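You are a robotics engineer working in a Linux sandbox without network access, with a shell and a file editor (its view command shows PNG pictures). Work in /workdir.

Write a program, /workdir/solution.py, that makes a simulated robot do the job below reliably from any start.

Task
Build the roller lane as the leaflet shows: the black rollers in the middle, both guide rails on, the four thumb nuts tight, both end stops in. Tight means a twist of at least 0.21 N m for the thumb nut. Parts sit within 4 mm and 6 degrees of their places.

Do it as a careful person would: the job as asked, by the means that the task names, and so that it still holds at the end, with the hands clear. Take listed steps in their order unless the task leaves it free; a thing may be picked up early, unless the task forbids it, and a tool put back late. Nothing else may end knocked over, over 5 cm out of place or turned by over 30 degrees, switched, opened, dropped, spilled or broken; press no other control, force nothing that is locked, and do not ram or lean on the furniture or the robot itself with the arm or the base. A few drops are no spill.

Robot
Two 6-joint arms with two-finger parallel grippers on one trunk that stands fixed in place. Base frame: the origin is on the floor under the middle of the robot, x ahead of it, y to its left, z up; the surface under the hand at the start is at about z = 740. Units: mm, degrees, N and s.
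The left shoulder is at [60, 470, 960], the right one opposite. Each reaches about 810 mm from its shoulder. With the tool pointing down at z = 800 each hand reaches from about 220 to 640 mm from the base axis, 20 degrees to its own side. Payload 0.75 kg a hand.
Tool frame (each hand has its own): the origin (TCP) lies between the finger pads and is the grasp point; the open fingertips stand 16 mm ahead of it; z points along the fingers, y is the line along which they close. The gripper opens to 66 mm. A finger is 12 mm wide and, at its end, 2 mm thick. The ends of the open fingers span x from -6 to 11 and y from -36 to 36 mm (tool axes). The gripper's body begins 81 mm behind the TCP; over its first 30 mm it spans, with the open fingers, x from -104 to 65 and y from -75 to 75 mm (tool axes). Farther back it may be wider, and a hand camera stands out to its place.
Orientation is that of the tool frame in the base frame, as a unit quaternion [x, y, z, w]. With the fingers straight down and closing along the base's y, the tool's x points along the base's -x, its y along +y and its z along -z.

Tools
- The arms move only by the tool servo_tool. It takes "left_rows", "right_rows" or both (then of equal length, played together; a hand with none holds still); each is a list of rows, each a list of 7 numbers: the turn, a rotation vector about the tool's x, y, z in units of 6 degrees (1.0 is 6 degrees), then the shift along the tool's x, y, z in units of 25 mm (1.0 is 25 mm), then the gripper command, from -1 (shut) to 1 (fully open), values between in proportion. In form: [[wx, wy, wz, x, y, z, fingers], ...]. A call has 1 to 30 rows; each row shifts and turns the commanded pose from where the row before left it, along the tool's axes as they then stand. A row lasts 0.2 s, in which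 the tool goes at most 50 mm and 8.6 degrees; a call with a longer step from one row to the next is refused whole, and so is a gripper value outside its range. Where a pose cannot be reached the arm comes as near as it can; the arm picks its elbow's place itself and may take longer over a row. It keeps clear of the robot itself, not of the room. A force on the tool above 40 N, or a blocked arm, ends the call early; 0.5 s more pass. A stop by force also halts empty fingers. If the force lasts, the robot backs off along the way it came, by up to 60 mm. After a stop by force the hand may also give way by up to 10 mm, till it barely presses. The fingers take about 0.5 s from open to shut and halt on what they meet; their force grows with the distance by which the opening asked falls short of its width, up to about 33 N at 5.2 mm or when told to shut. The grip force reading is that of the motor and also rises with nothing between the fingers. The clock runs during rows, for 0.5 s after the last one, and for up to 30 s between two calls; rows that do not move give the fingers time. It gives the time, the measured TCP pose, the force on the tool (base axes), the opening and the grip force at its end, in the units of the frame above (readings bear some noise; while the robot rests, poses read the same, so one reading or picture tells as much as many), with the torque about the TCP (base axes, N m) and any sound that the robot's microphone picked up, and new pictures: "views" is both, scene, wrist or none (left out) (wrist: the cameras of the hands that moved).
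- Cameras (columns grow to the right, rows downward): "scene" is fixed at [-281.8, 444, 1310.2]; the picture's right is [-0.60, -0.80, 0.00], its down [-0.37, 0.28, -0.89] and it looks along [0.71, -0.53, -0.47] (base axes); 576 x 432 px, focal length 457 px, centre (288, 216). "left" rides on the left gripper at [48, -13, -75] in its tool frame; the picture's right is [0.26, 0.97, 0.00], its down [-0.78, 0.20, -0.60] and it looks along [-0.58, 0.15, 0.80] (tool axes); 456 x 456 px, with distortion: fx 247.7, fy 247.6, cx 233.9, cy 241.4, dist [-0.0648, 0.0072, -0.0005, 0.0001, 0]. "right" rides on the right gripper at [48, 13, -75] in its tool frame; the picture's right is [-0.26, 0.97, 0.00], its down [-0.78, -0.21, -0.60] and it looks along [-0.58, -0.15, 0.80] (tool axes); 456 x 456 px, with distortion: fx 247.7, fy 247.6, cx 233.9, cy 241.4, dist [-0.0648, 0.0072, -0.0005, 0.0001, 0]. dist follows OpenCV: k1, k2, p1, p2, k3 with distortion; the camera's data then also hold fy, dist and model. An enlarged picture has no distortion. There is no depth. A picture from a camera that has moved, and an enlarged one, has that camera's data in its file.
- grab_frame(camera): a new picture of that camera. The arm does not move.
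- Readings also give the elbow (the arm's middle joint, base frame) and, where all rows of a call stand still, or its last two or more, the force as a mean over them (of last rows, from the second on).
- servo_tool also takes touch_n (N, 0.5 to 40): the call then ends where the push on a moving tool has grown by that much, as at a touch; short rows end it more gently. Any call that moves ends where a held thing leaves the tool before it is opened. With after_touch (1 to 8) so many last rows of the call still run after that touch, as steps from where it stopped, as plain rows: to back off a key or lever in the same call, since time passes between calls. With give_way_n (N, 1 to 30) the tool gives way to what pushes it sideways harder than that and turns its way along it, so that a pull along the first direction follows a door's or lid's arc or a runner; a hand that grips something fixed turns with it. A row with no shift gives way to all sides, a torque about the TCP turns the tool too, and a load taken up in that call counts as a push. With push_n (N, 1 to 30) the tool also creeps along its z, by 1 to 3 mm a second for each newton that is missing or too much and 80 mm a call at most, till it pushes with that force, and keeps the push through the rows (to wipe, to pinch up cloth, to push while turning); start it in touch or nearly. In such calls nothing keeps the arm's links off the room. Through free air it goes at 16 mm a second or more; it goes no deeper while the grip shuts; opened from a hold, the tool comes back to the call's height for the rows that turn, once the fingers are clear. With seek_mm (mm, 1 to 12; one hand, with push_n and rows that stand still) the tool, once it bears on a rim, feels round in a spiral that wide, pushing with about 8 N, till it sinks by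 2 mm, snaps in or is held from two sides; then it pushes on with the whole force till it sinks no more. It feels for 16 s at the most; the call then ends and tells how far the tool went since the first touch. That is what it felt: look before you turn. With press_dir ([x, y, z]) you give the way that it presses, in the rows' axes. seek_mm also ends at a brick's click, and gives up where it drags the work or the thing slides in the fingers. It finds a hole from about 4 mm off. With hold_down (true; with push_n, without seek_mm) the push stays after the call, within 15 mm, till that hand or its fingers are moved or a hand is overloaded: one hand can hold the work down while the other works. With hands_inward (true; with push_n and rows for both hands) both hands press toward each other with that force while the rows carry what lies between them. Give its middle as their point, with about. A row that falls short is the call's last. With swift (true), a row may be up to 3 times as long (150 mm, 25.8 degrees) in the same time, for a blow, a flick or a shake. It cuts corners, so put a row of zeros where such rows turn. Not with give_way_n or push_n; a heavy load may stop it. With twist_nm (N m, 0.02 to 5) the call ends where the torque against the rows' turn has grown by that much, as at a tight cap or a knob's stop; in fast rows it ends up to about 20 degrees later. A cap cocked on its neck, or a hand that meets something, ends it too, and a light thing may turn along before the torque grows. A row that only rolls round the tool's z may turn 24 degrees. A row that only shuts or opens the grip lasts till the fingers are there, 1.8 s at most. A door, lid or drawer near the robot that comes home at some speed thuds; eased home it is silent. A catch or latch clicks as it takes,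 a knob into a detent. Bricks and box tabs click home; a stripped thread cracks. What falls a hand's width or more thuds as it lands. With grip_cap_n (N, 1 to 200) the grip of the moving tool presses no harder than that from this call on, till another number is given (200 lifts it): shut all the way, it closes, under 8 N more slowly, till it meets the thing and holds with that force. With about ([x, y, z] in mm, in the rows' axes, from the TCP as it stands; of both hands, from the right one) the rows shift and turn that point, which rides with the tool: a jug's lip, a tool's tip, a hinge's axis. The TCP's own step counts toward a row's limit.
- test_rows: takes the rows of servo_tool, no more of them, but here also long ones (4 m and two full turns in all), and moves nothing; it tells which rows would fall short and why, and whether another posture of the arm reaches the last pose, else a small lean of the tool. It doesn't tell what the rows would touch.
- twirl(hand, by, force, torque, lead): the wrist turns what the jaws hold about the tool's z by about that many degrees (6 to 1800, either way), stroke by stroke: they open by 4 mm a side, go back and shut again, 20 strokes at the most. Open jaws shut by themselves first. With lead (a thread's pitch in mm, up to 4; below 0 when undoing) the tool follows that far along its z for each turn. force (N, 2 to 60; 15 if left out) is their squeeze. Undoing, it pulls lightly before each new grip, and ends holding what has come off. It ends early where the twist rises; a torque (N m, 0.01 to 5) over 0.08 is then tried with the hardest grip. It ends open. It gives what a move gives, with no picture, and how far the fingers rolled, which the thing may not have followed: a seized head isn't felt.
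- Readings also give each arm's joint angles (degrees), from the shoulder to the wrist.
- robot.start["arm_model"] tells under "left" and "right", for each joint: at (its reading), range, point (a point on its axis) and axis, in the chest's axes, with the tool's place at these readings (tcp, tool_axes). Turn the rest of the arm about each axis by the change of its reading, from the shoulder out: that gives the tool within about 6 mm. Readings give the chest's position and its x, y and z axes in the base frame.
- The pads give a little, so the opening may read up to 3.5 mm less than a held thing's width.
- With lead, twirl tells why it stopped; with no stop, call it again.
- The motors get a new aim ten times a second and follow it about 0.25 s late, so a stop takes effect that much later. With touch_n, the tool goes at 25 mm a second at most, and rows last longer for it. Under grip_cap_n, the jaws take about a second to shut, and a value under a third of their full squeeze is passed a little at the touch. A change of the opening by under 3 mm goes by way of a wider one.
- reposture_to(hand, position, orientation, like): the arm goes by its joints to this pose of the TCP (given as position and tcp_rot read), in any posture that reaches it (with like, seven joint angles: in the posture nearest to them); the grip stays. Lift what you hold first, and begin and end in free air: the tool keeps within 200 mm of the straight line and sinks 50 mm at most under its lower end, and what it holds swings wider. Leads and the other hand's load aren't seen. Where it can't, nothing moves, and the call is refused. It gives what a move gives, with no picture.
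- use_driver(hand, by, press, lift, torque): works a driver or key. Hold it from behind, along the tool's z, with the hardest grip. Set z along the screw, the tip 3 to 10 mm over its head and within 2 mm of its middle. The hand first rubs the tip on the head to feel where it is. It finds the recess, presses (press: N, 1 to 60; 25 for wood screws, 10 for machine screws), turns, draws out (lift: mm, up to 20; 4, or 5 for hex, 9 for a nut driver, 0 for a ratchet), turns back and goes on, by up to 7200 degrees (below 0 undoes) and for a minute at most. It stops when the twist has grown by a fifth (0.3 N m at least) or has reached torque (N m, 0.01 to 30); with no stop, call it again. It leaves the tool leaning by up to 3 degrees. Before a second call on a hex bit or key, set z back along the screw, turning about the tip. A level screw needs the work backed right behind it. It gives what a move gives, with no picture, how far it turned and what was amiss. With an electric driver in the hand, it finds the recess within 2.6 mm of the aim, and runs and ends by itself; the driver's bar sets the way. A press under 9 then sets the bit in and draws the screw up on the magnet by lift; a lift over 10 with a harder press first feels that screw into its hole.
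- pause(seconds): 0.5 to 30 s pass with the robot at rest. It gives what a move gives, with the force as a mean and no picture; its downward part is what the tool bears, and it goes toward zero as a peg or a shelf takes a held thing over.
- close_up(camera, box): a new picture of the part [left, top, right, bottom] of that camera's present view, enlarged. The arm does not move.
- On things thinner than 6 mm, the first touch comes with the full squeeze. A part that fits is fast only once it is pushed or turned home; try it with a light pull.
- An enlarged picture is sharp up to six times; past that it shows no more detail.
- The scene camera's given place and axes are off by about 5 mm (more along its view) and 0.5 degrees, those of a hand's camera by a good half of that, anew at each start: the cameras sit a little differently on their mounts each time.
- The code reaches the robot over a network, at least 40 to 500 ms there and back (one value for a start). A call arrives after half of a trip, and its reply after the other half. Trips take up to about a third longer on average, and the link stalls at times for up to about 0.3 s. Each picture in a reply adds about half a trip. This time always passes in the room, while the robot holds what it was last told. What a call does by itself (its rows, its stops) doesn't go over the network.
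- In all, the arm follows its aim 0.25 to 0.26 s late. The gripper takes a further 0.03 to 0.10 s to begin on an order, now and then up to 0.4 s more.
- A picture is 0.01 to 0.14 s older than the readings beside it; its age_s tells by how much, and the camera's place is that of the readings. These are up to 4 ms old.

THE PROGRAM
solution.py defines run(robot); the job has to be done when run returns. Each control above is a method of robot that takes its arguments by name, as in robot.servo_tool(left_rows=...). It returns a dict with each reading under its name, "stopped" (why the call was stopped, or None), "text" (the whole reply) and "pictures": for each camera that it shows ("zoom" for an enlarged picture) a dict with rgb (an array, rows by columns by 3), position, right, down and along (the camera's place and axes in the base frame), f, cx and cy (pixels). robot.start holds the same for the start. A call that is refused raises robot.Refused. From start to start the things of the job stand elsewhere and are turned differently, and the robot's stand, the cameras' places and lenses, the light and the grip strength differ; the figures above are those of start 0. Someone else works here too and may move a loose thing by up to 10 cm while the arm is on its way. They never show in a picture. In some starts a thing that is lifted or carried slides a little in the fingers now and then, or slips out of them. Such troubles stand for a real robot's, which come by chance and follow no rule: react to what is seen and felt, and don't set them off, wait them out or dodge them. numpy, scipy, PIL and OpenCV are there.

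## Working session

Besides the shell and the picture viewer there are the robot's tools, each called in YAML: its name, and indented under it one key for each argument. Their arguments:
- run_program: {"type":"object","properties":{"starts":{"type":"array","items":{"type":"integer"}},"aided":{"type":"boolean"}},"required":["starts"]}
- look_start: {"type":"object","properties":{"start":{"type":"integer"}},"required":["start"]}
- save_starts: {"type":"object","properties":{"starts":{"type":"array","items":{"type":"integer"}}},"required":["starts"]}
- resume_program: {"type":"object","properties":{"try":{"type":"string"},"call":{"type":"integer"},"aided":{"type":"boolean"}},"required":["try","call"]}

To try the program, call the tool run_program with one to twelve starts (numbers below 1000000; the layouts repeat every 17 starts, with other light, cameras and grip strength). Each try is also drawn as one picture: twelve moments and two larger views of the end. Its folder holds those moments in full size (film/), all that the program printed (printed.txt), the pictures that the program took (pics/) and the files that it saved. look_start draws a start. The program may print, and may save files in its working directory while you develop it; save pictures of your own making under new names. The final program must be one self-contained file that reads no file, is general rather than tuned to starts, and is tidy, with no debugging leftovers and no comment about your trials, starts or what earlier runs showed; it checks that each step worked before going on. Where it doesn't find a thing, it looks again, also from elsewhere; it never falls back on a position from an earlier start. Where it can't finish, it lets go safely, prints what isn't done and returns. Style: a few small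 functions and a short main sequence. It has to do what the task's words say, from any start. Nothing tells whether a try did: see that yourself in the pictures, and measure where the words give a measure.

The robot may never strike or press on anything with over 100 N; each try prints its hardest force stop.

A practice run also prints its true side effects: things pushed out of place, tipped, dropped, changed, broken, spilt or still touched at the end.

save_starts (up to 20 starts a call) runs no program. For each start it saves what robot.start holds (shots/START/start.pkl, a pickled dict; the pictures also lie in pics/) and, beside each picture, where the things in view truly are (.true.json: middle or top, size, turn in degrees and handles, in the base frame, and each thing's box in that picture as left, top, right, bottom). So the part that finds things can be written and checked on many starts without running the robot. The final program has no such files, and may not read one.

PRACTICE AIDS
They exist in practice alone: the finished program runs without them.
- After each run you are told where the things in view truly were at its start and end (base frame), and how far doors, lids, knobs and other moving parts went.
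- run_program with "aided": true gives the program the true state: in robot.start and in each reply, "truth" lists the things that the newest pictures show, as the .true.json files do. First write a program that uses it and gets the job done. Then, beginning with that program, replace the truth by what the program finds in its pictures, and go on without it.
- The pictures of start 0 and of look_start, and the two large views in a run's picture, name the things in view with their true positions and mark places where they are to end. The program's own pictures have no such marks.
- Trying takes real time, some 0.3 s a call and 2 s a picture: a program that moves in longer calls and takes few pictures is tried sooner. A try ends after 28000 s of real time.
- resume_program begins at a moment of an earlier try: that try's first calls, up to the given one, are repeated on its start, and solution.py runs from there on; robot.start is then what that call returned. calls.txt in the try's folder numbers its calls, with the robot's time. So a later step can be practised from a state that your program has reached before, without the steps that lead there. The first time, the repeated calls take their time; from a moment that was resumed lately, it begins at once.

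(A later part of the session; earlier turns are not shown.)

View /tmp/m.png

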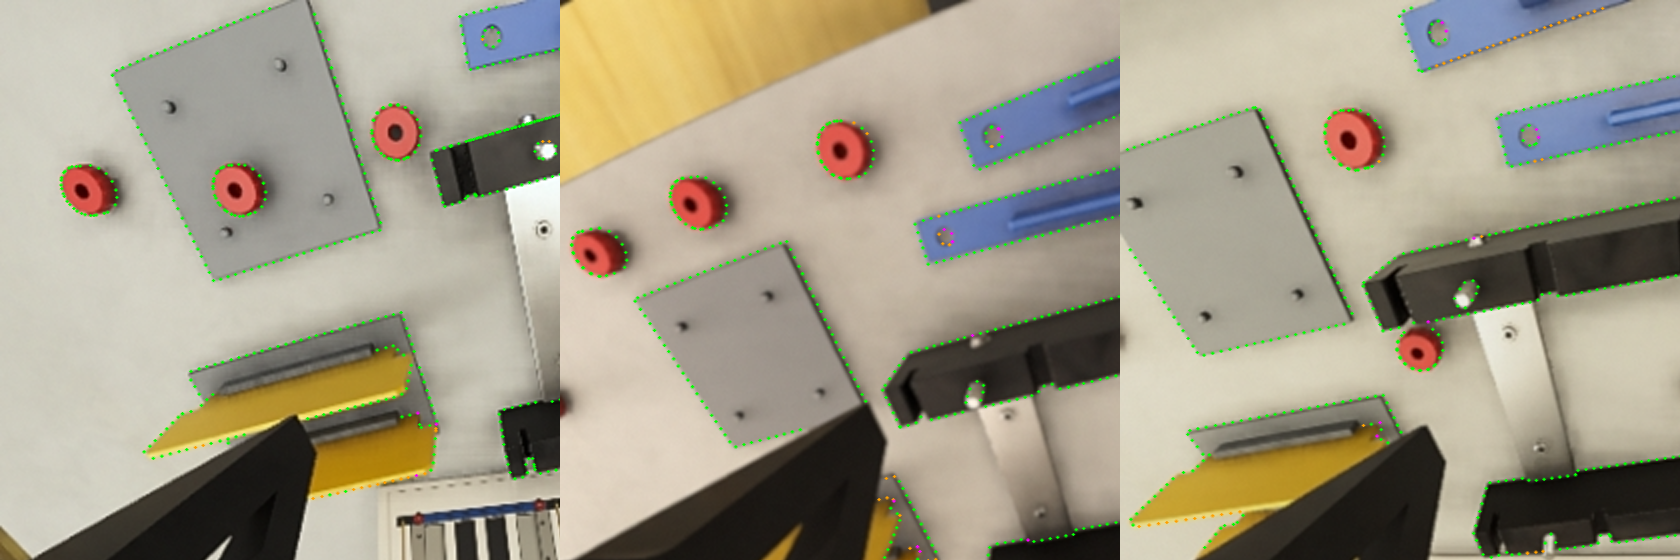

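```bash
cd /workdir && wc -l src/*.py dev/*.py && cat build.sh && cat src/a_geom.py src/b_kin.py src/b_model.py
```

```text
   183 src/a_geom.py
    49 src/b_kin.py
   113 src/b_model.py
   296 src/c_vision.py
   194 src/d_arm.py
    79 src/e_cell.py
    94 src/f_move.py
   186 src/g_find.py
   162 src/h_hand.py
   162 src/i_carry.py
    90 src/j_nut.py
    76 src/k_main.py
    17 dev/an12.py
    24 dev/an9.py
    21 dev/an9b.py
    45 dev/base0.py
    47 dev/cal1.py
    68 dev/cal2.py
    15 dev/draw.py
    58 dev/fake.py
   231 dev/head0.py
    20 dev/lay.py
    12 dev/plot.py
    49 dev/pmodel.py
    19 dev/t_align.py
    17 dev/t_stands.py
    20 dev/t_station.py
    68 dev/tools.py
    32 dev/x_err.py
    44 dev/x_nut.py
    21 dev/x_rail.py
    14 dev/x_ramp.py
    24 dev/x_servo.py
  2550 total
#!/bin/bash
# usage: build.sh [extra files] -> solution.py with debug lines;  build.sh final -> tidy solution.py
cd /workdir
if [ "$1" = final ]; then cat src/*.py | grep -v '#dbg' > solution.py; else cat src/*.py "$@" > solution.py; fi
python3 -m py_compile solution.py
import cv2
import numpy as np
from scipy.spatial.transform import Rotation

X, Y, Z = np.eye(3)


class Trouble(Exception):
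    """A step did not work."""


# ---------------------------------------------------------------- poses

def unit(v):
    v = np.asarray(v, float)
    return v / np.maximum(np.linalg.norm(v, axis=-1, keepdims=True), 1e-12)


def turn(axis, degrees):
    return cv2.Rodrigues(unit(axis) * np.radians(degrees))[0]


def pose(position=(0, 0, 0), rotation=None):
    t = np.eye(4)
    t[:3, 3] = position
    if rotation is not None:
        t[:3, :3] = rotation
    return t


def inv(t):
    return pose(-t[:3, :3].T @ t[:3, 3], t[:3, :3].T)


def apply(t, points):
    return np.asarray(points, float) @ t[:3, :3].T + t[:3, 3]


def from_twist(v):
    """Pose from three shifts (mm) and a rotation vector (degrees)."""
    return pose(v[:3], cv2.Rodrigues(np.radians(np.asarray(v[3:], float)))[0])


def to_twist(t):
    return np.r_[t[:3, 3], np.degrees(Rotation.from_matrix(t[:3, :3]).as_rotvec())]


def shifted(t, by):
    return pose(t[:3, 3] + by, t[:3, :3])


def gap(a, b):
    """Distance (mm) and angle (degrees) between two poses."""
    v = to_twist(inv(a) @ b)
    return np.linalg.norm(v[:3]), np.linalg.norm(v[3:])


def blend(a, b, share):
    return a @ from_twist(to_twist(inv(a) @ b) * share)


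def spread(*sigmas):
    """Covariance from two (mm, degrees) or six standard deviations."""
    return np.diag(np.repeat(np.array(sigmas, float), 6 // len(sigmas)) ** 2)


# ---------------------------------------------------------------- shapes

class Solid:
    """A convex solid between two polygons, with optional holes through it."""

    def __init__(self, lower, upper, paint, holes=(), sharp=True):
        n = len(lower)
        self.corners = v = np.vstack([lower, upper]).astype(float)
        self.paint, self.holes, self.sharp = paint, holes, sharp
        i = np.arange(n)
        j = (i + 1) % n
        caps = [np.cross(v[k + i], v[k + j]).sum(0) for k in (0, n)]
        normals = unit(np.vstack([caps, np.cross(v[n + j] - v[i], v[n + i] - v[j])]))
        on_face = v[np.r_[0, n, i]]
        self.normals = normals * np.sign(((on_face - v.mean(0)) * normals).sum(1))[:, None]
        self.offsets = (self.normals * on_face).sum(1)
        self.edges = np.c_[np.r_[i, n + i, j], np.r_[j, n + j, n + j]]
        self.faces = np.c_[np.r_[0 * i, 0 * i + 1, 2 + i], np.r_[2 + i, 2 + i, 2 + j]]
        self.middle = v.mean(0)
        self.radius = np.linalg.norm(v - self.middle, axis=1).max()

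    def span(self, eye, rays):
        rate = rays @ self.normals.T
        t = (self.offsets - self.normals @ eye) / np.where(rate == 0, 1e-12, rate)
        return np.where(rate < 0, t, -np.inf).max(1), np.where(rate >= 0, t, np.inf).min(1)

    def hit(self, eye, rays):
        """Distance along each ray to the solid, infinite for a miss."""
        enter, leave = self.span(eye, rays)
        for hole in self.holes:
            start, end = hole.span(eye, rays)
            enter = np.where((start <= enter + 1e-6) & (enter <= end), end + 1e-6, enter)
        return np.where((enter < leave) & (enter > 0), enter, np.inf)

    def outline(self, eye):
        """End points of the edges that can bound the solid as seen from the eye."""
        front = self.normals @ eye > self.offsets
        edges = [self.corners[self.edges[front[self.faces[:, 0]] != front[self.faces[:, 1]]]]]
        edges += [h.corners[h.edges[h.faces[:, 0] < 2]] for h in self.holes]
        return np.concatenate(edges)


def prism(profile, axis, low, high, paint, **more):
    ends = [np.insert(np.array(profile, float), axis, at, axis=1) for at in (low, high)]
    return Solid(*ends, paint, **more)


def rectangle(a, b):
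    return [(a[0], b[0]), (a[1], b[0]), (a[1], b[1]), (a[0], b[1])]


def box(x, y, z, paint, **more):
    return prism(rectangle(x, y), 2, *z, paint, **more)


def circle(middle, radius, n):
    a = np.arange(n) * 2 * np.pi / n
    return np.add(middle, radius * (1 + (np.pi / n) ** 2 / 3) * np.c_[np.cos(a), np.sin(a)])


def cylinder(middle, radius, axis, low, high, paint, n=24, **more):
    return prism(circle(middle, radius, n), axis, low, high, paint, **more)


def taper(a, b, axis, paint, **more):
    """A solid between two cross sections, each given as (profile, place on the axis)."""
    return Solid(*[np.insert(np.array(p, float), axis, at, axis=1) for p, at in (a, b)], paint, **more)


class Body:
    """Something rigid: its solids, its pose on its parent and how well that is known."""

    def __init__(self, solids=(), local=None, parent=None, cov=None, kind=None):
        self.solids, self.parent, self.kind = list(solids), parent, kind
        self.local = np.eye(4) if local is None else local
        self.cov = cov

    @property
    def pose(self):
        return self.local if self.parent is None else self.parent.pose @ self.local

    @property
    def position(self):
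        return self.pose[:3, 3]

    def rides_on(self, other):
        return self is other or (self.parent is not None and self.parent.rides_on(other))

    def put(self, where, parent, cov):
        self.local = where if parent is None else inv(parent.pose) @ where
        self.parent, self.cov = parent, cov


def lattice(most):
    v = np.mgrid[-most:most + 1, -most:most + 1, -most:most + 1].reshape(3, -1).T
    return unit(v[(np.gcd.reduce(v, axis=1) == 1) & (v @ [100, 10, 1] > 0)])


class Hull:
    """The corners of many convex solids, to tell how far they are from others at the least."""

    FINE, COARSE = lattice(2), lattice(1)

    def __init__(self, placed):
        corners = [apply(t, s.corners) for solids, t in placed for s in solids]
        self.corners, self.starts = np.vstack(corners), np.cumsum([0] + [len(c) for c in corners[:-1]])

    def extent(self, directions):
        along = self.corners @ directions.T
        return np.minimum.reduceat(along, self.starts), np.maximum.reduceat(along, self.starts)

    def distances(self, other, rotation):
        """For each of its solids, which are turned by about this rotation, the distance to the other hull."""
        across = np.cross((self.COARSE @ rotation.T)[:, None], np.eye(3)).reshape(-1, 3)
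        directions = np.vstack([self.FINE, self.FINE @ rotation.T, unit(across[np.abs(across).max(1) > .1])])
        (low, high), (their_low, their_high) = self.extent(directions), other.extent(directions)
        return np.maximum(low[:, None] - their_high, their_low - high[:, None]).max(2).min(1)


# ---------------------------------------------------------------- arm geometry

UPPER_ARM, FOREARM, HAND = np.array([60.0, 0, 300.0]), 300.0, 199.8
JOINT_LOW = np.array([-175.0, -104, 2, -175, -105, -175])
JOINT_HIGH = np.array([175.0, 70, 178, 175, 126, 175])


def links(shoulder, q):
    """Tool pose, joint axes and points on them, for six joint angles."""
    base = turn(Z, q[0])
    elbow = shoulder + base @ turn(Y, q[1]) @ UPPER_ARM
    fore = base @ turn(Y, q[1] + q[2])
    wrist = elbow + FOREARM * fore[:, 2]
    rolled = fore @ turn(Z, q[3])
    tool = rolled @ turn(Y, q[4]) @ turn(Z, q[5])
    axes = np.array([Z, base[:, 1], base[:, 1], fore[:, 2], rolled[:, 1], tool[:, 2]])
    return pose(wrist + HAND * tool[:, 2], tool), axes, np.array([shoulder, shoulder, elbow, wrist, wrist, wrist])


def joints(shoulder, tool):
    """Joint angles for a tool pose; a wrist out of reach gives a shoulder angle over its limit."""
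    w = tool[:3, 3] - HAND * tool[:3, 2] - shoulder
    upper, far = np.linalg.norm(UPPER_ARM), np.linalg.norm(w)
    bent = np.arctan2(UPPER_ARM[0], UPPER_ARM[2])
    elbow = np.arccos(np.clip((far ** 2 - upper ** 2 - FOREARM ** 2) / (2 * upper * FOREARM), -1, 1))
    lift = np.arctan2(np.hypot(w[0], w[1]), w[2]) - np.arctan2(FOREARM * np.sin(elbow), upper + FOREARM * np.cos(elbow))
    q = np.degrees([np.arctan2(w[1], w[0]), lift - bent, elbow + bent])
    r = (turn(Z, q[0]) @ turn(Y, q[1] + q[2])).T @ tool[:3, :3]
    wrist = np.degrees([np.arctan2(r[1, 2], r[0, 2]), np.arccos(np.clip(r[2, 2], -1, 1)), np.arctan2(r[2, 1], -r[2, 0])])
    q[1] += 90 * (far > upper + FOREARM)
    return np.r_[q, wrist]


def jacobian(shoulder, q):
    """Twist of the tool, in its own axes, for one degree of each joint."""
    tool, axes, points = links(shoulder, q)
    back = tool[:3, :3].T
    return np.vstack([back @ np.radians(np.cross(axes, tool[:3, 3] - points)).T, back @ axes.T])


def sweep(shoulder, a, b):
    """Joint angles along a straight line in the joints, with a soft start and end."""
    probe = [links(shoulder, a + (b - a) * s)[0] for s in np.linspace(0, 1, 9)]
    far, turned = np.max([gap(p, q) for p, q in zip(probe, probe[1:])], axis=0) * 8
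    n = int(max(far / 28, turned / 6)) + 3
    shares = np.cumsum(np.minimum(np.minimum(np.arange(n) + 1, n - np.arange(n)), 3))
    return [a + (b - a) * s for s in shares / shares[-1]]


# ---------------------------------------------------------------- the parts (mm)
# Lane axes: origin on the table under the middle of the frame, x across the lane, y along it.

TABLE_Z = 740.0
BAR_X, BAR_TOP, STUD_Y, STUD_TOP = 90.0, 60.0, 150.0, 80.0
NOTCHES, AXLE_Z = (-112.5, -37.5, 37.5, 112.5), 54.5
SLOT_Y, STOP_Z = 190.0, 12.5
RACK_X, RACK_Y, RACK_Z = (-167.0, -89.0, -11.0, 67.0), 335.0, 31.0
HOLDER_X, HOLDER_Y, HOLDER_Z = (7.0, 63.0), -340.0, 5.0
TRAY, TRAY_HALF, TRAY_Z = (-125.0, -310.0), 60.0, 5.0
ROLLER_RADIUS, RAIL_FOOT, FIN_TOP, FIN_END, STOP_TOP = 24.9, 4.0, 35.6, 107.2, 82.5
NUT_RADIUS, NUT_TOP, PITCH = 13.5, 18.8, 1.25
FINGERTIP = 16.5


def frame_solids():
    cuts = [(-SLOT_Y, 2.9)] + [(y, 4.8) for y in NOTCHES] + [(SLOT_Y, 2.9)]
    teeth = np.reshape([-204.8] + [y + s * half for y, half in cuts for s in (-1, 1)] + [204.8], (-1, 2))
    solids = []
    for side in (-1, 1):
        x, top = (side * BAR_X - 12.85, side * BAR_X + 12.85), BAR_TOP - .1
        solids += [box(x, (-204.8, 204.8), (.4, 38), "black"), box(x, (-187.1, 187.1), (38, 50.5), "black"),
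                   box((-77, 77), (side * 149.5 - 19.5, side * 149.5 + 19.5), (0, 6), "steel")]
        for k, (a, b) in enumerate(teeth):
            foot, ca, cb = 38 if k in (0, 6) else 50.5, .3 if k == 0 else 2, .3 if k == 6 else 2
            profile = [(a, foot), (b, foot), (b, top - cb), (b - cb, top), (a + ca, top), (a, top - ca)]
            solids.append(prism(profile, 0, *x, "black"))
        solids += [cylinder((side * BAR_X, y), 3.7, 2, top, STUD_TOP, "steel", 12) for y in (-STUD_Y, STUD_Y)]
    return solids


def stand_solids():
    """The nut tray, the holder of the end stops and the roller rack."""
    both = np.array([-1, 1])
    solids = [box(TRAY[0] + TRAY_HALF * both, TRAY[1] + TRAY_HALF * both, (.3, TRAY_Z), "grey"),
              box(np.mean(HOLDER_X) + 44.7 * both, HOLDER_Y + 84.8 * both, (.3, 4.4), "grey")]
    solids += [box(x + s * 5.5 + 2.5 * both, HOLDER_Y + 60 * both, (4, 20), "cap", sharp=False)
               for x in HOLDER_X for s in both]
    solids += [cylinder(np.add(TRAY, (x, y)), 2.5, 2, TRAY_Z, 15, "grey", 6, sharp=False) for x in 36 * both for y in 36 * both]
    return solids + [box((RACK_X[0] - 32, RACK_X[-1] + 32), RACK_Y + s * 50 + 8 * both, (0, 10), "cap", sharp=False)
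                     for s in both]


def bound_solids():
    """The table, and the room behind the frame where the leaflet stands."""
    return [box((-600, 600), (-900, 900), (-50, 0), "table"),
            prism([(125, 0), (500, 0), (500, 270), (255, 270)], 1, -330, 330, "table")]


def roller_solids(paint):
    solids = [cylinder((0, 0), ROLLER_RADIUS, 0, -70.2, 70.2, paint, 32), cylinder((0, 0), 4, 0, -91, 91, "steel", 12)]
    for s in (-1, 1):
        solids += [taper((circle((0, 0), ROLLER_RADIUS, 32), s * 70.2), (circle((0, 0), 24, 32), s * 73), 0, "cap"),
                   cylinder((0, 0), 9, 0, s * 73, s * 74, "steel", 12, sharp=False)]
    return solids


def rail_solids():
    holes = [cylinder((y, 0), 4.7, 2, 0, RAIL_FOOT, "blue", 16) for y in (-STUD_Y, STUD_Y)]
    return [box((-165, 165), (-12, 12), (0, RAIL_FOOT), "blue", holes=holes),
            box((-FIN_END, FIN_END), (-2.5, 2.5), (RAIL_FOOT, FIN_TOP), "blue")]


def stop_solids():
    plate = [(-88.5, 25.5), (88.5, 25.5), (88.5, STOP_TOP - 4), (84.5, STOP_TOP), (-84.5, STOP_TOP), (-88.5, STOP_TOP - 4)]
    return [prism(plate, 1, -2, 2, "yellow"), box((-75, 75), (-2, 2), (0, 25.5), "yellow")]


def nut_solids():
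    rim, top = (circle((0, 0), NUT_RADIUS, 24), NUT_TOP - 2), (circle((0, 0), NUT_RADIUS - 2, 24), NUT_TOP)
    return [cylinder((0, 0), NUT_RADIUS, 2, 5.3, rim[1], "red"), taper(rim, top, 2, "red"),
            cylinder((0, 0), 9.3, 2, 0, 5.3, "brass", 12, sharp=False)]


def finger_solids(side):
    section = lambda x, y, z: (rectangle(x, side * np.array(y)), z)
    tip, middle = section((-1.95, 8.15), (0, 1.6), FINGERTIP), section((-16.15, 16.85), (3.8, 19.4), -25.6)
    return [taper(tip, middle, 2, "hand"), taper(middle, section((-30, 23), (4.5, 26), -46), 2, "hand", sharp=False),
            box((-35, 29), (side * 4, side * 27), (-62, -44), "hand", sharp=False),
            box((-28, 21), (side * 4, side * 27), (-81, -62), "hand", sharp=False)]


def palm_solids():
    """The slide, the motor and the two camera mounts of a gripper."""
    return [box((-37, 26), (-75, 75), (-104, -81), "hand", sharp=False),
            box((-45, 26), (-30, 30), (-215, -104), "hand", sharp=False),
            prism([(-45, -135), (-82, -140), (-118, -120), (-110, -95), (-45, -115)], 1, -28, 28, "hand", sharp=False),
            box((26, 66), (-24, 24), (-100, -77), "hand", sharp=False)]


def limb_solids(shoulder, q):
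    """The upper arm and the forearm."""
    _, axes, points = links(shoulder, q)
    solids = []
    for a, b in (points[1:3], points[2:4]):
        section = np.array(rectangle((-28, 28), (-33, 33))) @ [unit(np.cross(b - a, axes[1])), axes[1]]
        solids.append(Solid(a + section, b + section, "hand", sharp=False))
    return solids


FINGERS, PALM = [finger_solids(s) for s in (-1, 1)], palm_solids()
SHAPES = {"steel": roller_solids("steel"), "black": roller_solids("black"), "rail": rail_solids(),
          "stop": stop_solids(), "nut": nut_solids()}
COUNTS = {"rail": 2, "nut": 4, "stop": 2, "black": 2, "steel": 2}
ALONG = turn(Z, 90)
RACK = [pose([x, RACK_Y, RACK_Z], ALONG) for x in RACK_X]
HOLDER = [pose([x, HOLDER_Y, HOLDER_Z], ALONG) for x in HOLDER_X]
# The ways in which each part can lie on a flat surface, the usual one first.
RESTS = {"rail": [pose(), pose(12.6 * Z, turn(X, 106.7))], "stop": [pose(2 * Z, turn(X, 90))],
         "nut": [pose(), pose(NUT_RADIUS * Z, turn(X, 90)), pose(NUT_TOP * Z, turn(X, 180))],
         "black": [pose(ROLLER_RADIUS * Z)], "steel": [pose(ROLLER_RADIUS * Z)]}
```

```bash
cd /workdir && cat src/d_arm.py src/e_cell.py src/f_move.py
```

```text
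# ---------------------------------------------------------------- the arms

OPEN = 66.0
# Degrees by which the command of each joint must lead it to overcome its friction.
FRICTION, SAG = np.array([.1, 1.0, .22, .08, .15, .15]), np.array([0, -.8, .4, -.2, -.35, 0])
PAD = np.array([2.5, 0, 10])


def camera_pose(data):
    u, _, v = np.linalg.svd(np.c_[data["right"], data["down"], data["along"]])
    return pose(data["position"], u @ v)


class Slack:
    """Learns from pictures how far a tool truly lies from where its motors read it."""

    # Joint zeros, sag, gear errors, the place of the frame, that of the fingers, and what drifts as the arm moves.
    SIGMA = np.r_[[1.0, 1.5, 2, 3, 3, 3], [.3] * 4, [.15] * 12, [15, 15, 4, .3, .3, 1.2], [.4, .3, .5, .15, .15, .15],
                  [.05, .05, .06, .12, .12, .12], [.25] * 3]
    DRIFT = slice(34, 43)

    def __init__(self, shoulder):
        self.shoulder, self.at = shoulder, None
        self.mean, self.cov = np.zeros(len(self.SIGMA)), np.diag(self.SIGMA ** 2)

    def features(self, read):
        q = joints(self.shoulder, read)
        q[1] = min(q[1], 80)
        per_joint, p, back = jacobian(self.shoulder, q), read[:3, 3], read[:3, :3].T
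        _, axes, points = links(self.shoulder, q)
        sag = (axes * np.cross(p - 110 * read[:3, 2] - points, -Z)).sum(1)[1:5] / [300, 200, 100, 100]
        base = np.block([[back, back @ np.radians(np.cross(np.eye(3), p - [500, 0, TABLE_Z])).T], [0 * back, back]])
        q = np.radians(q)
        return np.hstack([per_joint, per_joint[:, 1:5] * sag, per_joint * np.sin(q), per_joint * np.cos(q),
                          base, np.eye(6), per_joint, np.eye(6)[:, :3]])

    def moved(self, read):
        """Lets the local part of what was learnt fade with the way gone."""
        if self.at is not None:
            far, turned = gap(self.at, read)
            keep = np.ones(len(self.mean))
            keep[self.DRIFT] = np.exp(-far / 200 - turned / 50)
            self.mean = self.mean * keep
            self.cov = self.cov * np.outer(keep, keep) + np.diag((1 - keep ** 2) * self.SIGMA ** 2)
        self.at = read

    def true(self, read):
        return read @ from_twist(self.features(read) @ self.mean)

    def read(self, true, rounds=3):
        read = true
        for _ in range(rounds):
            read = true @ inv(from_twist(self.features(read) @ self.mean))
        return read

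    def doubt(self, read):
        f = self.features(read)
        return f @ self.cov @ f.T + spread(.15, .05)

    def learn(self, read, seen, seen_cov):
        f, doubt = self.features(read), self.doubt(read)
        gain = self.cov @ f.T @ np.linalg.inv(doubt)
        self.mean = self.mean + gain @ (to_twist(inv(read) @ seen) - f @ self.mean)
        self.cov = self.cov - gain @ (doubt - seen_cov) @ gain.T


class Arm:
    """One arm with its gripper and camera. Poses are true ones unless they are called read or command."""

    def __init__(self, cell, name):
        self.cell, self.name, self.side = cell, name, 1 if name == "left" else -1
        start = cell.robot.start
        self.shoulder = np.add(start["chest position"], start["arm_model"][name]["point"][1])
        self.slack = Slack(self.shoulder)
        self.tool, self.limbs = Body(PALM), Body()
        self.fingers = [Body(solids, parent=self.tool) for solids in FINGERS]
        self.bodies = self.fingers + [self.tool, self.limbs]
        self.note(start)
        self.command, self.width, self.held = self.read, OPEN, None
        self.target, self.aim, self.way, self.trim = self.q, self.q, np.zeros(6), np.zeros(6)
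        self.camera = Body(local=inv(self.read) @ camera_pose(start["pictures"][name]), parent=self.tool,
                           cov=spread(2.5, 2, 3, .35, .35, .35))

    def note(self, reply):
        """Takes in the readings of a reply."""
        get = lambda key: reply[f"{self.name}_{key}"]
        self.read = pose(get("position"), Rotation.from_quat(get("tcp_rot")).as_matrix())
        self.q = np.delete(get("joint angles"), 2) * [-self.side, 1, 1, -self.side, 1, -self.side]
        self.opening, self.force, self.torque = get("opening"), np.array(get("wrist_force")), np.array(get("ft_torque"))
        self.slack.moved(self.read)
        self.tool.local, self.tool.cov = self.slack.true(self.read), self.slack.doubt(self.read)
        for side, finger in zip((-1, 1), self.fingers):
            finger.local = pose([0, side * self.opening / 2, 0])
        self.limbs.solids = limb_solids(self.shoulder, self.q)

    @property
    def pose(self):
        return self.tool.local

    @property
    def other(self):
        return self.cell.right if self.side > 0 else self.cell.left

    def angles(self, goal):
        return joints(self.shoulder, self.slack.read(goal))

    def rows(self, q, width):
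        """The rows toward these joint angles, each joint led by as much as its friction holds it back."""
        ahead = q + self.trim
        turning = np.abs(ahead - self.aim) > [.03, .2, .06, .06, .06, .06]
        self.way = np.where(turning, np.sign(ahead - self.aim), self.way)
        led = (ahead + SAG + self.way * FRICTION).clip(JOINT_LOW, JOINT_HIGH)
        start, command = self.command, links(self.shoulder, led)[0]
        far, turned = gap(start, command)
        n = int(max(far / 45, turned / 8.3)) + 1
        steps = [blend(start, command, k / n) for k in range(n + 1)]
        self.aim, self.target, self.command, self.width = np.where(turning, ahead, self.aim), q, command, width
        twists = [to_twist(inv(a) @ b) for a, b in zip(steps, steps[1:])]
        return [np.r_[v[3:] / 6, v[:3] / 25, np.clip(width / 33 - 1, -1, 1)].tolist() for v in twists]

    def play(self, path, widths=None, **options):
        """Runs through joint angles. Tells why it was stopped, if it was."""
        widths = np.broadcast_to(self.width if widths is None else widths, len(path))
        rows = [row for q, width in zip(path, widths) for row in self.rows(q, float(width))]
        for k in range(0, len(rows), 30):
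            reply = self.cell.call("servo_tool", **{f"{self.name}_rows": rows[k:k + 30]}, **options)
            if reply["stopped"]:
                self.command, self.aim, self.target, self.trim = self.read, self.q, self.q, np.zeros(6)
                return reply["stopped"]
        return None

    def set_fingers(self, width, **options):
        return self.play([self.target] * 2, width, **options)

    @property
    def goal(self):
        """The pose that the arm was last sent to."""
        return self.slack.true(links(self.shoulder, self.target)[0])

    def line(self, goal, step=8.0):
        """Joint angles along a straight line to a pose."""
        start, end = links(self.shoulder, self.target)[0], self.slack.read(goal)
        far, turned = gap(start, end)
        n = int(max(far / step, 3 * turned / step)) + 1
        return [joints(self.shoulder, blend(start, end, (k + 1) / n)) for k in range(n)]

    def strain(self, goal):
        """How near to its limits a pose takes the arm: 0 is easy, infinite is out of reach."""
        if np.linalg.norm(goal[:3, 3] - HAND * goal[:3, 2] - self.shoulder) > 650:
            return np.inf
        read = self.slack.read(goal, 1)
        q, far = joints(self.shoulder, read), np.linalg.norm(read[:3, 3] - HAND * read[:3, 2] - self.shoulder)
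        room = np.array([(600 - far) / 25, (far - 200) / 60, (69.3 - q[1]) / 5, (110 - abs(q[3])) / 60, (q[4] - 12) / 20,
                         (121 - q[4]) / 15, (168 - abs(q[5])) / 30, (125 - abs(q[0])) / 20])
        return np.inf if room.min() < 0 else ((1 - room).clip(0) ** 2).sum()

    def clearance(self, goal, obstacles, width=None, load=None):
        """How far the arm, with the tool at a pose and a load in the fingers, is from touching anything."""
        half = (self.width if width is None else width) / 2
        placed = [(PALM, goal), (limb_solids(self.shoulder, joints(self.shoulder, goal)), np.eye(4))]
        placed += [(solids, goal @ pose([0, s * half, 0])) for s, solids in zip((-1, 1), FINGERS)]
        placed += [(load.solids, goal @ load.local)] if load else []
        distances = Hull(placed).distances(obstacles, goal[:3, :3])
        return min(distances[:len(PALM) + 2].min() - 4, distances.min())

    def miss(self, goal, points):
        """How far some points that ride on the tool are from where the goal puts them."""
        return apply(goal, points) - apply(self.pose, points)

    def steps(self, points, shifts, tilt=(0, 0, 0), shoulder_cost=5.0):
        """Joint steps that shift points on the tool, with as little tilt and work for the sticky shoulder as may be."""
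        j = jacobian(self.shoulder, self.q)
        rates = [self.pose[:3, :3] @ (j[:3] + np.radians(np.cross(j[3:].T, p)).T) for p in points]
        weight = np.tile([1, 1, .6], len(points)) / np.sqrt(len(points))
        a = np.vstack([np.vstack(rates) * weight[:, None], j[3:], np.diag([.7, shoulder_cost, .7, .5, .5, .3])])
        return np.linalg.lstsq(a, np.r_[np.ravel(shifts) * weight, tilt, np.zeros(6)], rcond=None)[0]

    def correct(self, goal, points, gain=.7, play=0.0, **more):
        """Trims the command by a share of what these points miss their places by, beyond some play."""
        miss = self.miss(goal, points)
        miss *= (1 - play / np.linalg.norm(miss, axis=1, keepdims=True).clip(1e-6)).clip(0)
        self.trim = self.trim + gain * self.steps(points, miss, to_twist(inv(self.pose) @ goal)[3:], **more)

    def settle(self, goal, within=1.0, points=(PAD,), tries=8):
        """Corrects the command till these points on the tool rest where the goal puts them."""
        for _ in range(tries):
            if np.linalg.norm(self.miss(goal, points) * [1, 1, .6], axis=1).max() < within:
                return True
            self.correct(goal, points, shoulder_cost=2.5)
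            if self.play([self.angles(goal)]):
                break
        return False


# ---------------------------------------------------------------- the work place

class Cell:
    """The robot, and what it knows of the things on the table."""

    def __init__(self, robot):
        self.robot = robot
        self.frame = Body(frame_solids(), pose([520, 0, TABLE_Z]))
        self.stands = Body(stand_solids(), parent=self.frame)
        self.bounds = Body(bound_solids(), parent=self.frame)
        self.parts, self.built, self.tight = [], {}, set()
        self.arms = self.left, self.right = Arm(self, "left"), Arm(self, "right")
        self.scene_camera = Body(local=camera_pose(robot.start["pictures"]["scene"]), cov=spread(20, 1))

    def call(self, tool, **arguments):
        try:
            reply = getattr(self.robot, tool)(**arguments)
        except self.robot.Refused as refusal:
            raise Trouble(f"{tool} was refused: {refusal}")
        if "left_position" in reply:
            for arm in self.arms:
                arm.note(reply)
        return reply

    def add(self, kind, where, parent=None):
        self.parts.append(Body(SHAPES[kind], kind=kind))
        self.parts[-1].put(where, parent, spread(3, 3, 2, 2, 2, 2))
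        return self.parts[-1]

    def forget(self, part):
        self.parts.remove(part)
        self.built = {seat: p for seat, p in self.built.items() if p is not part}

    def on(self, parent):
        """The parts that ride on the frame or on a tool or, for None, lie loose."""
        return [p for p in self.parts if p.parent is parent]

    def missing(self):
        return [kind for kind, count in COUNTS.items() if sum(p.kind == kind for p in self.parts) < count]

    def bodies(self):
        return [self.frame, self.stands] + self.parts + self.left.bodies + self.right.bodies

    def obstacles(self, arm, skip=(), with_other=True):
        """What an arm must keep clear of."""
        things = [self.frame, self.stands, self.bounds] + self.parts + arm.other.bodies * with_other
        return Hull([(b.solids, b.pose) for b in things if b not in skip and not b.rides_on(arm.tool)])

    def picture(self, arm=None, around=None):
        """A picture from a hand's camera or the scene camera, enlarged around some points if they are given."""
        name, camera = (arm.name, arm.camera) if arm else ("scene", self.scene_camera)
        if around is not None:
            whole = Picture(self.robot.start["pictures"][name], camera)
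            pixels = whole.project(around)[0]
            zoom = np.clip((whole.size / (np.ptp(pixels, axis=0) + 24)).min(), 1, 6)
            half = whole.size / zoom / 2
            middle = np.clip((pixels.min(0) + pixels.max(0)) / 2, half, whole.size - half)
            if zoom > 1.15:
                corners = np.r_[middle - half, middle + half].round().astype(int).tolist()
                return Picture(self.call("close_up", camera=name, box=corners)["pictures"]["zoom"], camera)
        return Picture(self.call("grab_frame", camera=name)["pictures"][name], camera)

    def measure(self, pictures, parts=(), learn=True):
        """Fits these parts, and the hands and cameras that matter, to the pictures. Returns the matched edges."""
        arms = [a for a in self.arms if any(b.rides_on(a.tool) for b in [*(p.camera for p in pictures), *parts])]
        carriers = [a.tool for a in arms] + [self.scene_camera] * any(p.camera is self.scene_camera for p in pictures)
        believed = [b.local for b in carriers]
        wanted = [self.frame, self.stands, *parts, *self.on(self.frame), *(f for a in arms for f in a.fingers if a.held)]
        edges, covs = fit(pictures, self.bodies(), wanted, [*carriers, *parts])
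        if learn and agreement(edges)[0] > .5:
            for arm, cov in zip(arms, covs):
                arm.slack.learn(arm.read, arm.pose, cov)
                arm.tool.cov = arm.slack.doubt(arm.read)
        else:
            for body, local in zip(carriers, believed):
                body.local = local
        return edges


# ---------------------------------------------------------------- finding a way

def grip(point, lean):
    """Tool pose on a part: the pads at this point of it, closing along its y, the fingers leaning toward its x."""
    rotation = turn(Y, -lean) @ np.diag([-1.0, 1, -1])
    return pose(point - rotation @ PAD, rotation)


def way_out(tool):
    """The steepest direction in which a thing slides out from between the fingers."""
    return unit(Z - tool[:3, 1] * tool[2, 1])


def raised(arm, tool, by):
    """A pose higher up, drawn toward the shoulder as far as the reach demands."""
    inward = unit((arm.shoulder - tool[:3, 3]) * [1, 1, 0])
    poses = (shifted(tool, by * Z + back * inward) for back in (0, 10, 25, 50, -25, -60))
    return next((p for p in poses if arm.strain(p) < np.inf), None)


def routes(arm, goal):
    """Ways to a pose as corners in the joints: straight, over what is in the way, and drawn back toward the shoulder."""
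    here, end = arm.goal, arm.angles(goal)
    for up, down in ((0, 0), (0, 40), (40, 0), (40, 40), (0, 90), (90, 0), (90, 40), (40, 90), (90, 90), (150, 150)):
        lifted = [raised(arm, tool, by) for tool, by in ((here, up), (goal, down)) if by]
        if all(tool is not None for tool in lifted):
            yield [arm.target] + [arm.angles(tool) for tool in lifted] + [end]
    dice = np.random.default_rng(0)
    for _ in range(60):
        vias = [q + dice.normal([0, -18, 12, 0, 10, 0], [12, 14, 14, 10, 15, 15]) for q in (arm.target, end)]
        if all(arm.strain(arm.slack.true(links(arm.shoulder, q)[0])) < np.inf for q in vias):
            yield [arm.target, *vias, end]


def travel(arm, goal, margin=18.0):
    """Takes an arm to a pose through free air."""
    obstacles = arm.cell.obstacles(arm)
    room = lambda tool: arm.clearance(tool, obstacles, load=arm.held)
    ends = [(tool[:3, 3], room(tool)) for tool in (arm.goal, goal)]
    best = (-margin / 2, None)
    for corners in routes(arm, goal):
        path, worst = [q for a, b in zip(corners, corners[1:]) for q in sweep(arm.shoulder, a, b)], 0.0
        for tool in (arm.slack.true(links(arm.shoulder, q)[0]) for q in path):
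            needed = min([margin] + [least - 3 + .15 * np.linalg.norm(tool[:3, 3] - p) for p, least in ends])
            worst = min(worst, room(tool) - needed)
            if worst < best[0]:
                break
        best = max(best, (worst, path), key=lambda b: b[0])
        if worst == 0:
            break
    if best[1] is None:
        raise Trouble(f"no free way for the {arm.name} arm")
    arm.trim = np.zeros(6)
    if arm.play(best[1]):
        raise Trouble(f"the {arm.name} arm was stopped on its way")
    trace("travel", arm.name, len(best[1]), best[0], arm.q - arm.target)  #dbg


def park(arm):
    """Takes an arm to its own side, out of the other one's way."""
    goal = pose(arm.shoulder + [290, -arm.side * 40, 20], turn(Z, -arm.side * 8) @ np.diag([-1.0, 1, -1]))
    if max(gap(arm.goal, goal)) > 15:
        travel(arm, goal)


def look_at(arm, points, near=220.0, slope=40.0):
    """Takes a hand to where its camera has a free view of these points, at best from so near and so steeply."""
    cell, middle, options = arm.cell, np.mean(points, axis=0), []
    for azimuth in range(0, 360, 20):
        for steep in (22, 35, 50, 65, 80):
            rotation = turn(Z, azimuth) @ turn(Y, steep - 70) @ np.diag([-1.0, 1, -1])
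            sight = rotation @ turn(Y, -20) @ Z
            for far in near * np.array([.8, 1, 1.3, 1.7, 2.2]):
                tool = pose(middle - far * sight - rotation @ arm.camera.local[:3, 3], rotation)
                options.append((abs(np.log(far / near)) * 1.5 + abs(steep - slope) / 60, tool))
    options.sort(key=lambda o: o[0])
    obstacles = cell.obstacles(arm)
    sight = [b for b in cell.bodies() if not b.rides_on(arm.tool) and b is not arm.limbs]
    best = (np.inf, None)
    for cost, tool in options:
        if cost > best[0]:
            break
        cost += arm.strain(tool)
        if cost < best[0]:
            eye = (tool @ arm.camera.local)[:3, 3]
            hidden = cast(sight, eye, unit(points - eye))[0] < np.linalg.norm(points - eye, axis=1) - 3
            cost += 4 * hidden.mean()
            if cost < best[0] and arm.clearance(tool, obstacles, load=arm.held) > 35:
                best = (cost, tool)
    if best[1] is None:
        raise Trouble(f"the {arm.name} camera finds no place to look from")
    travel(arm, best[1])
```

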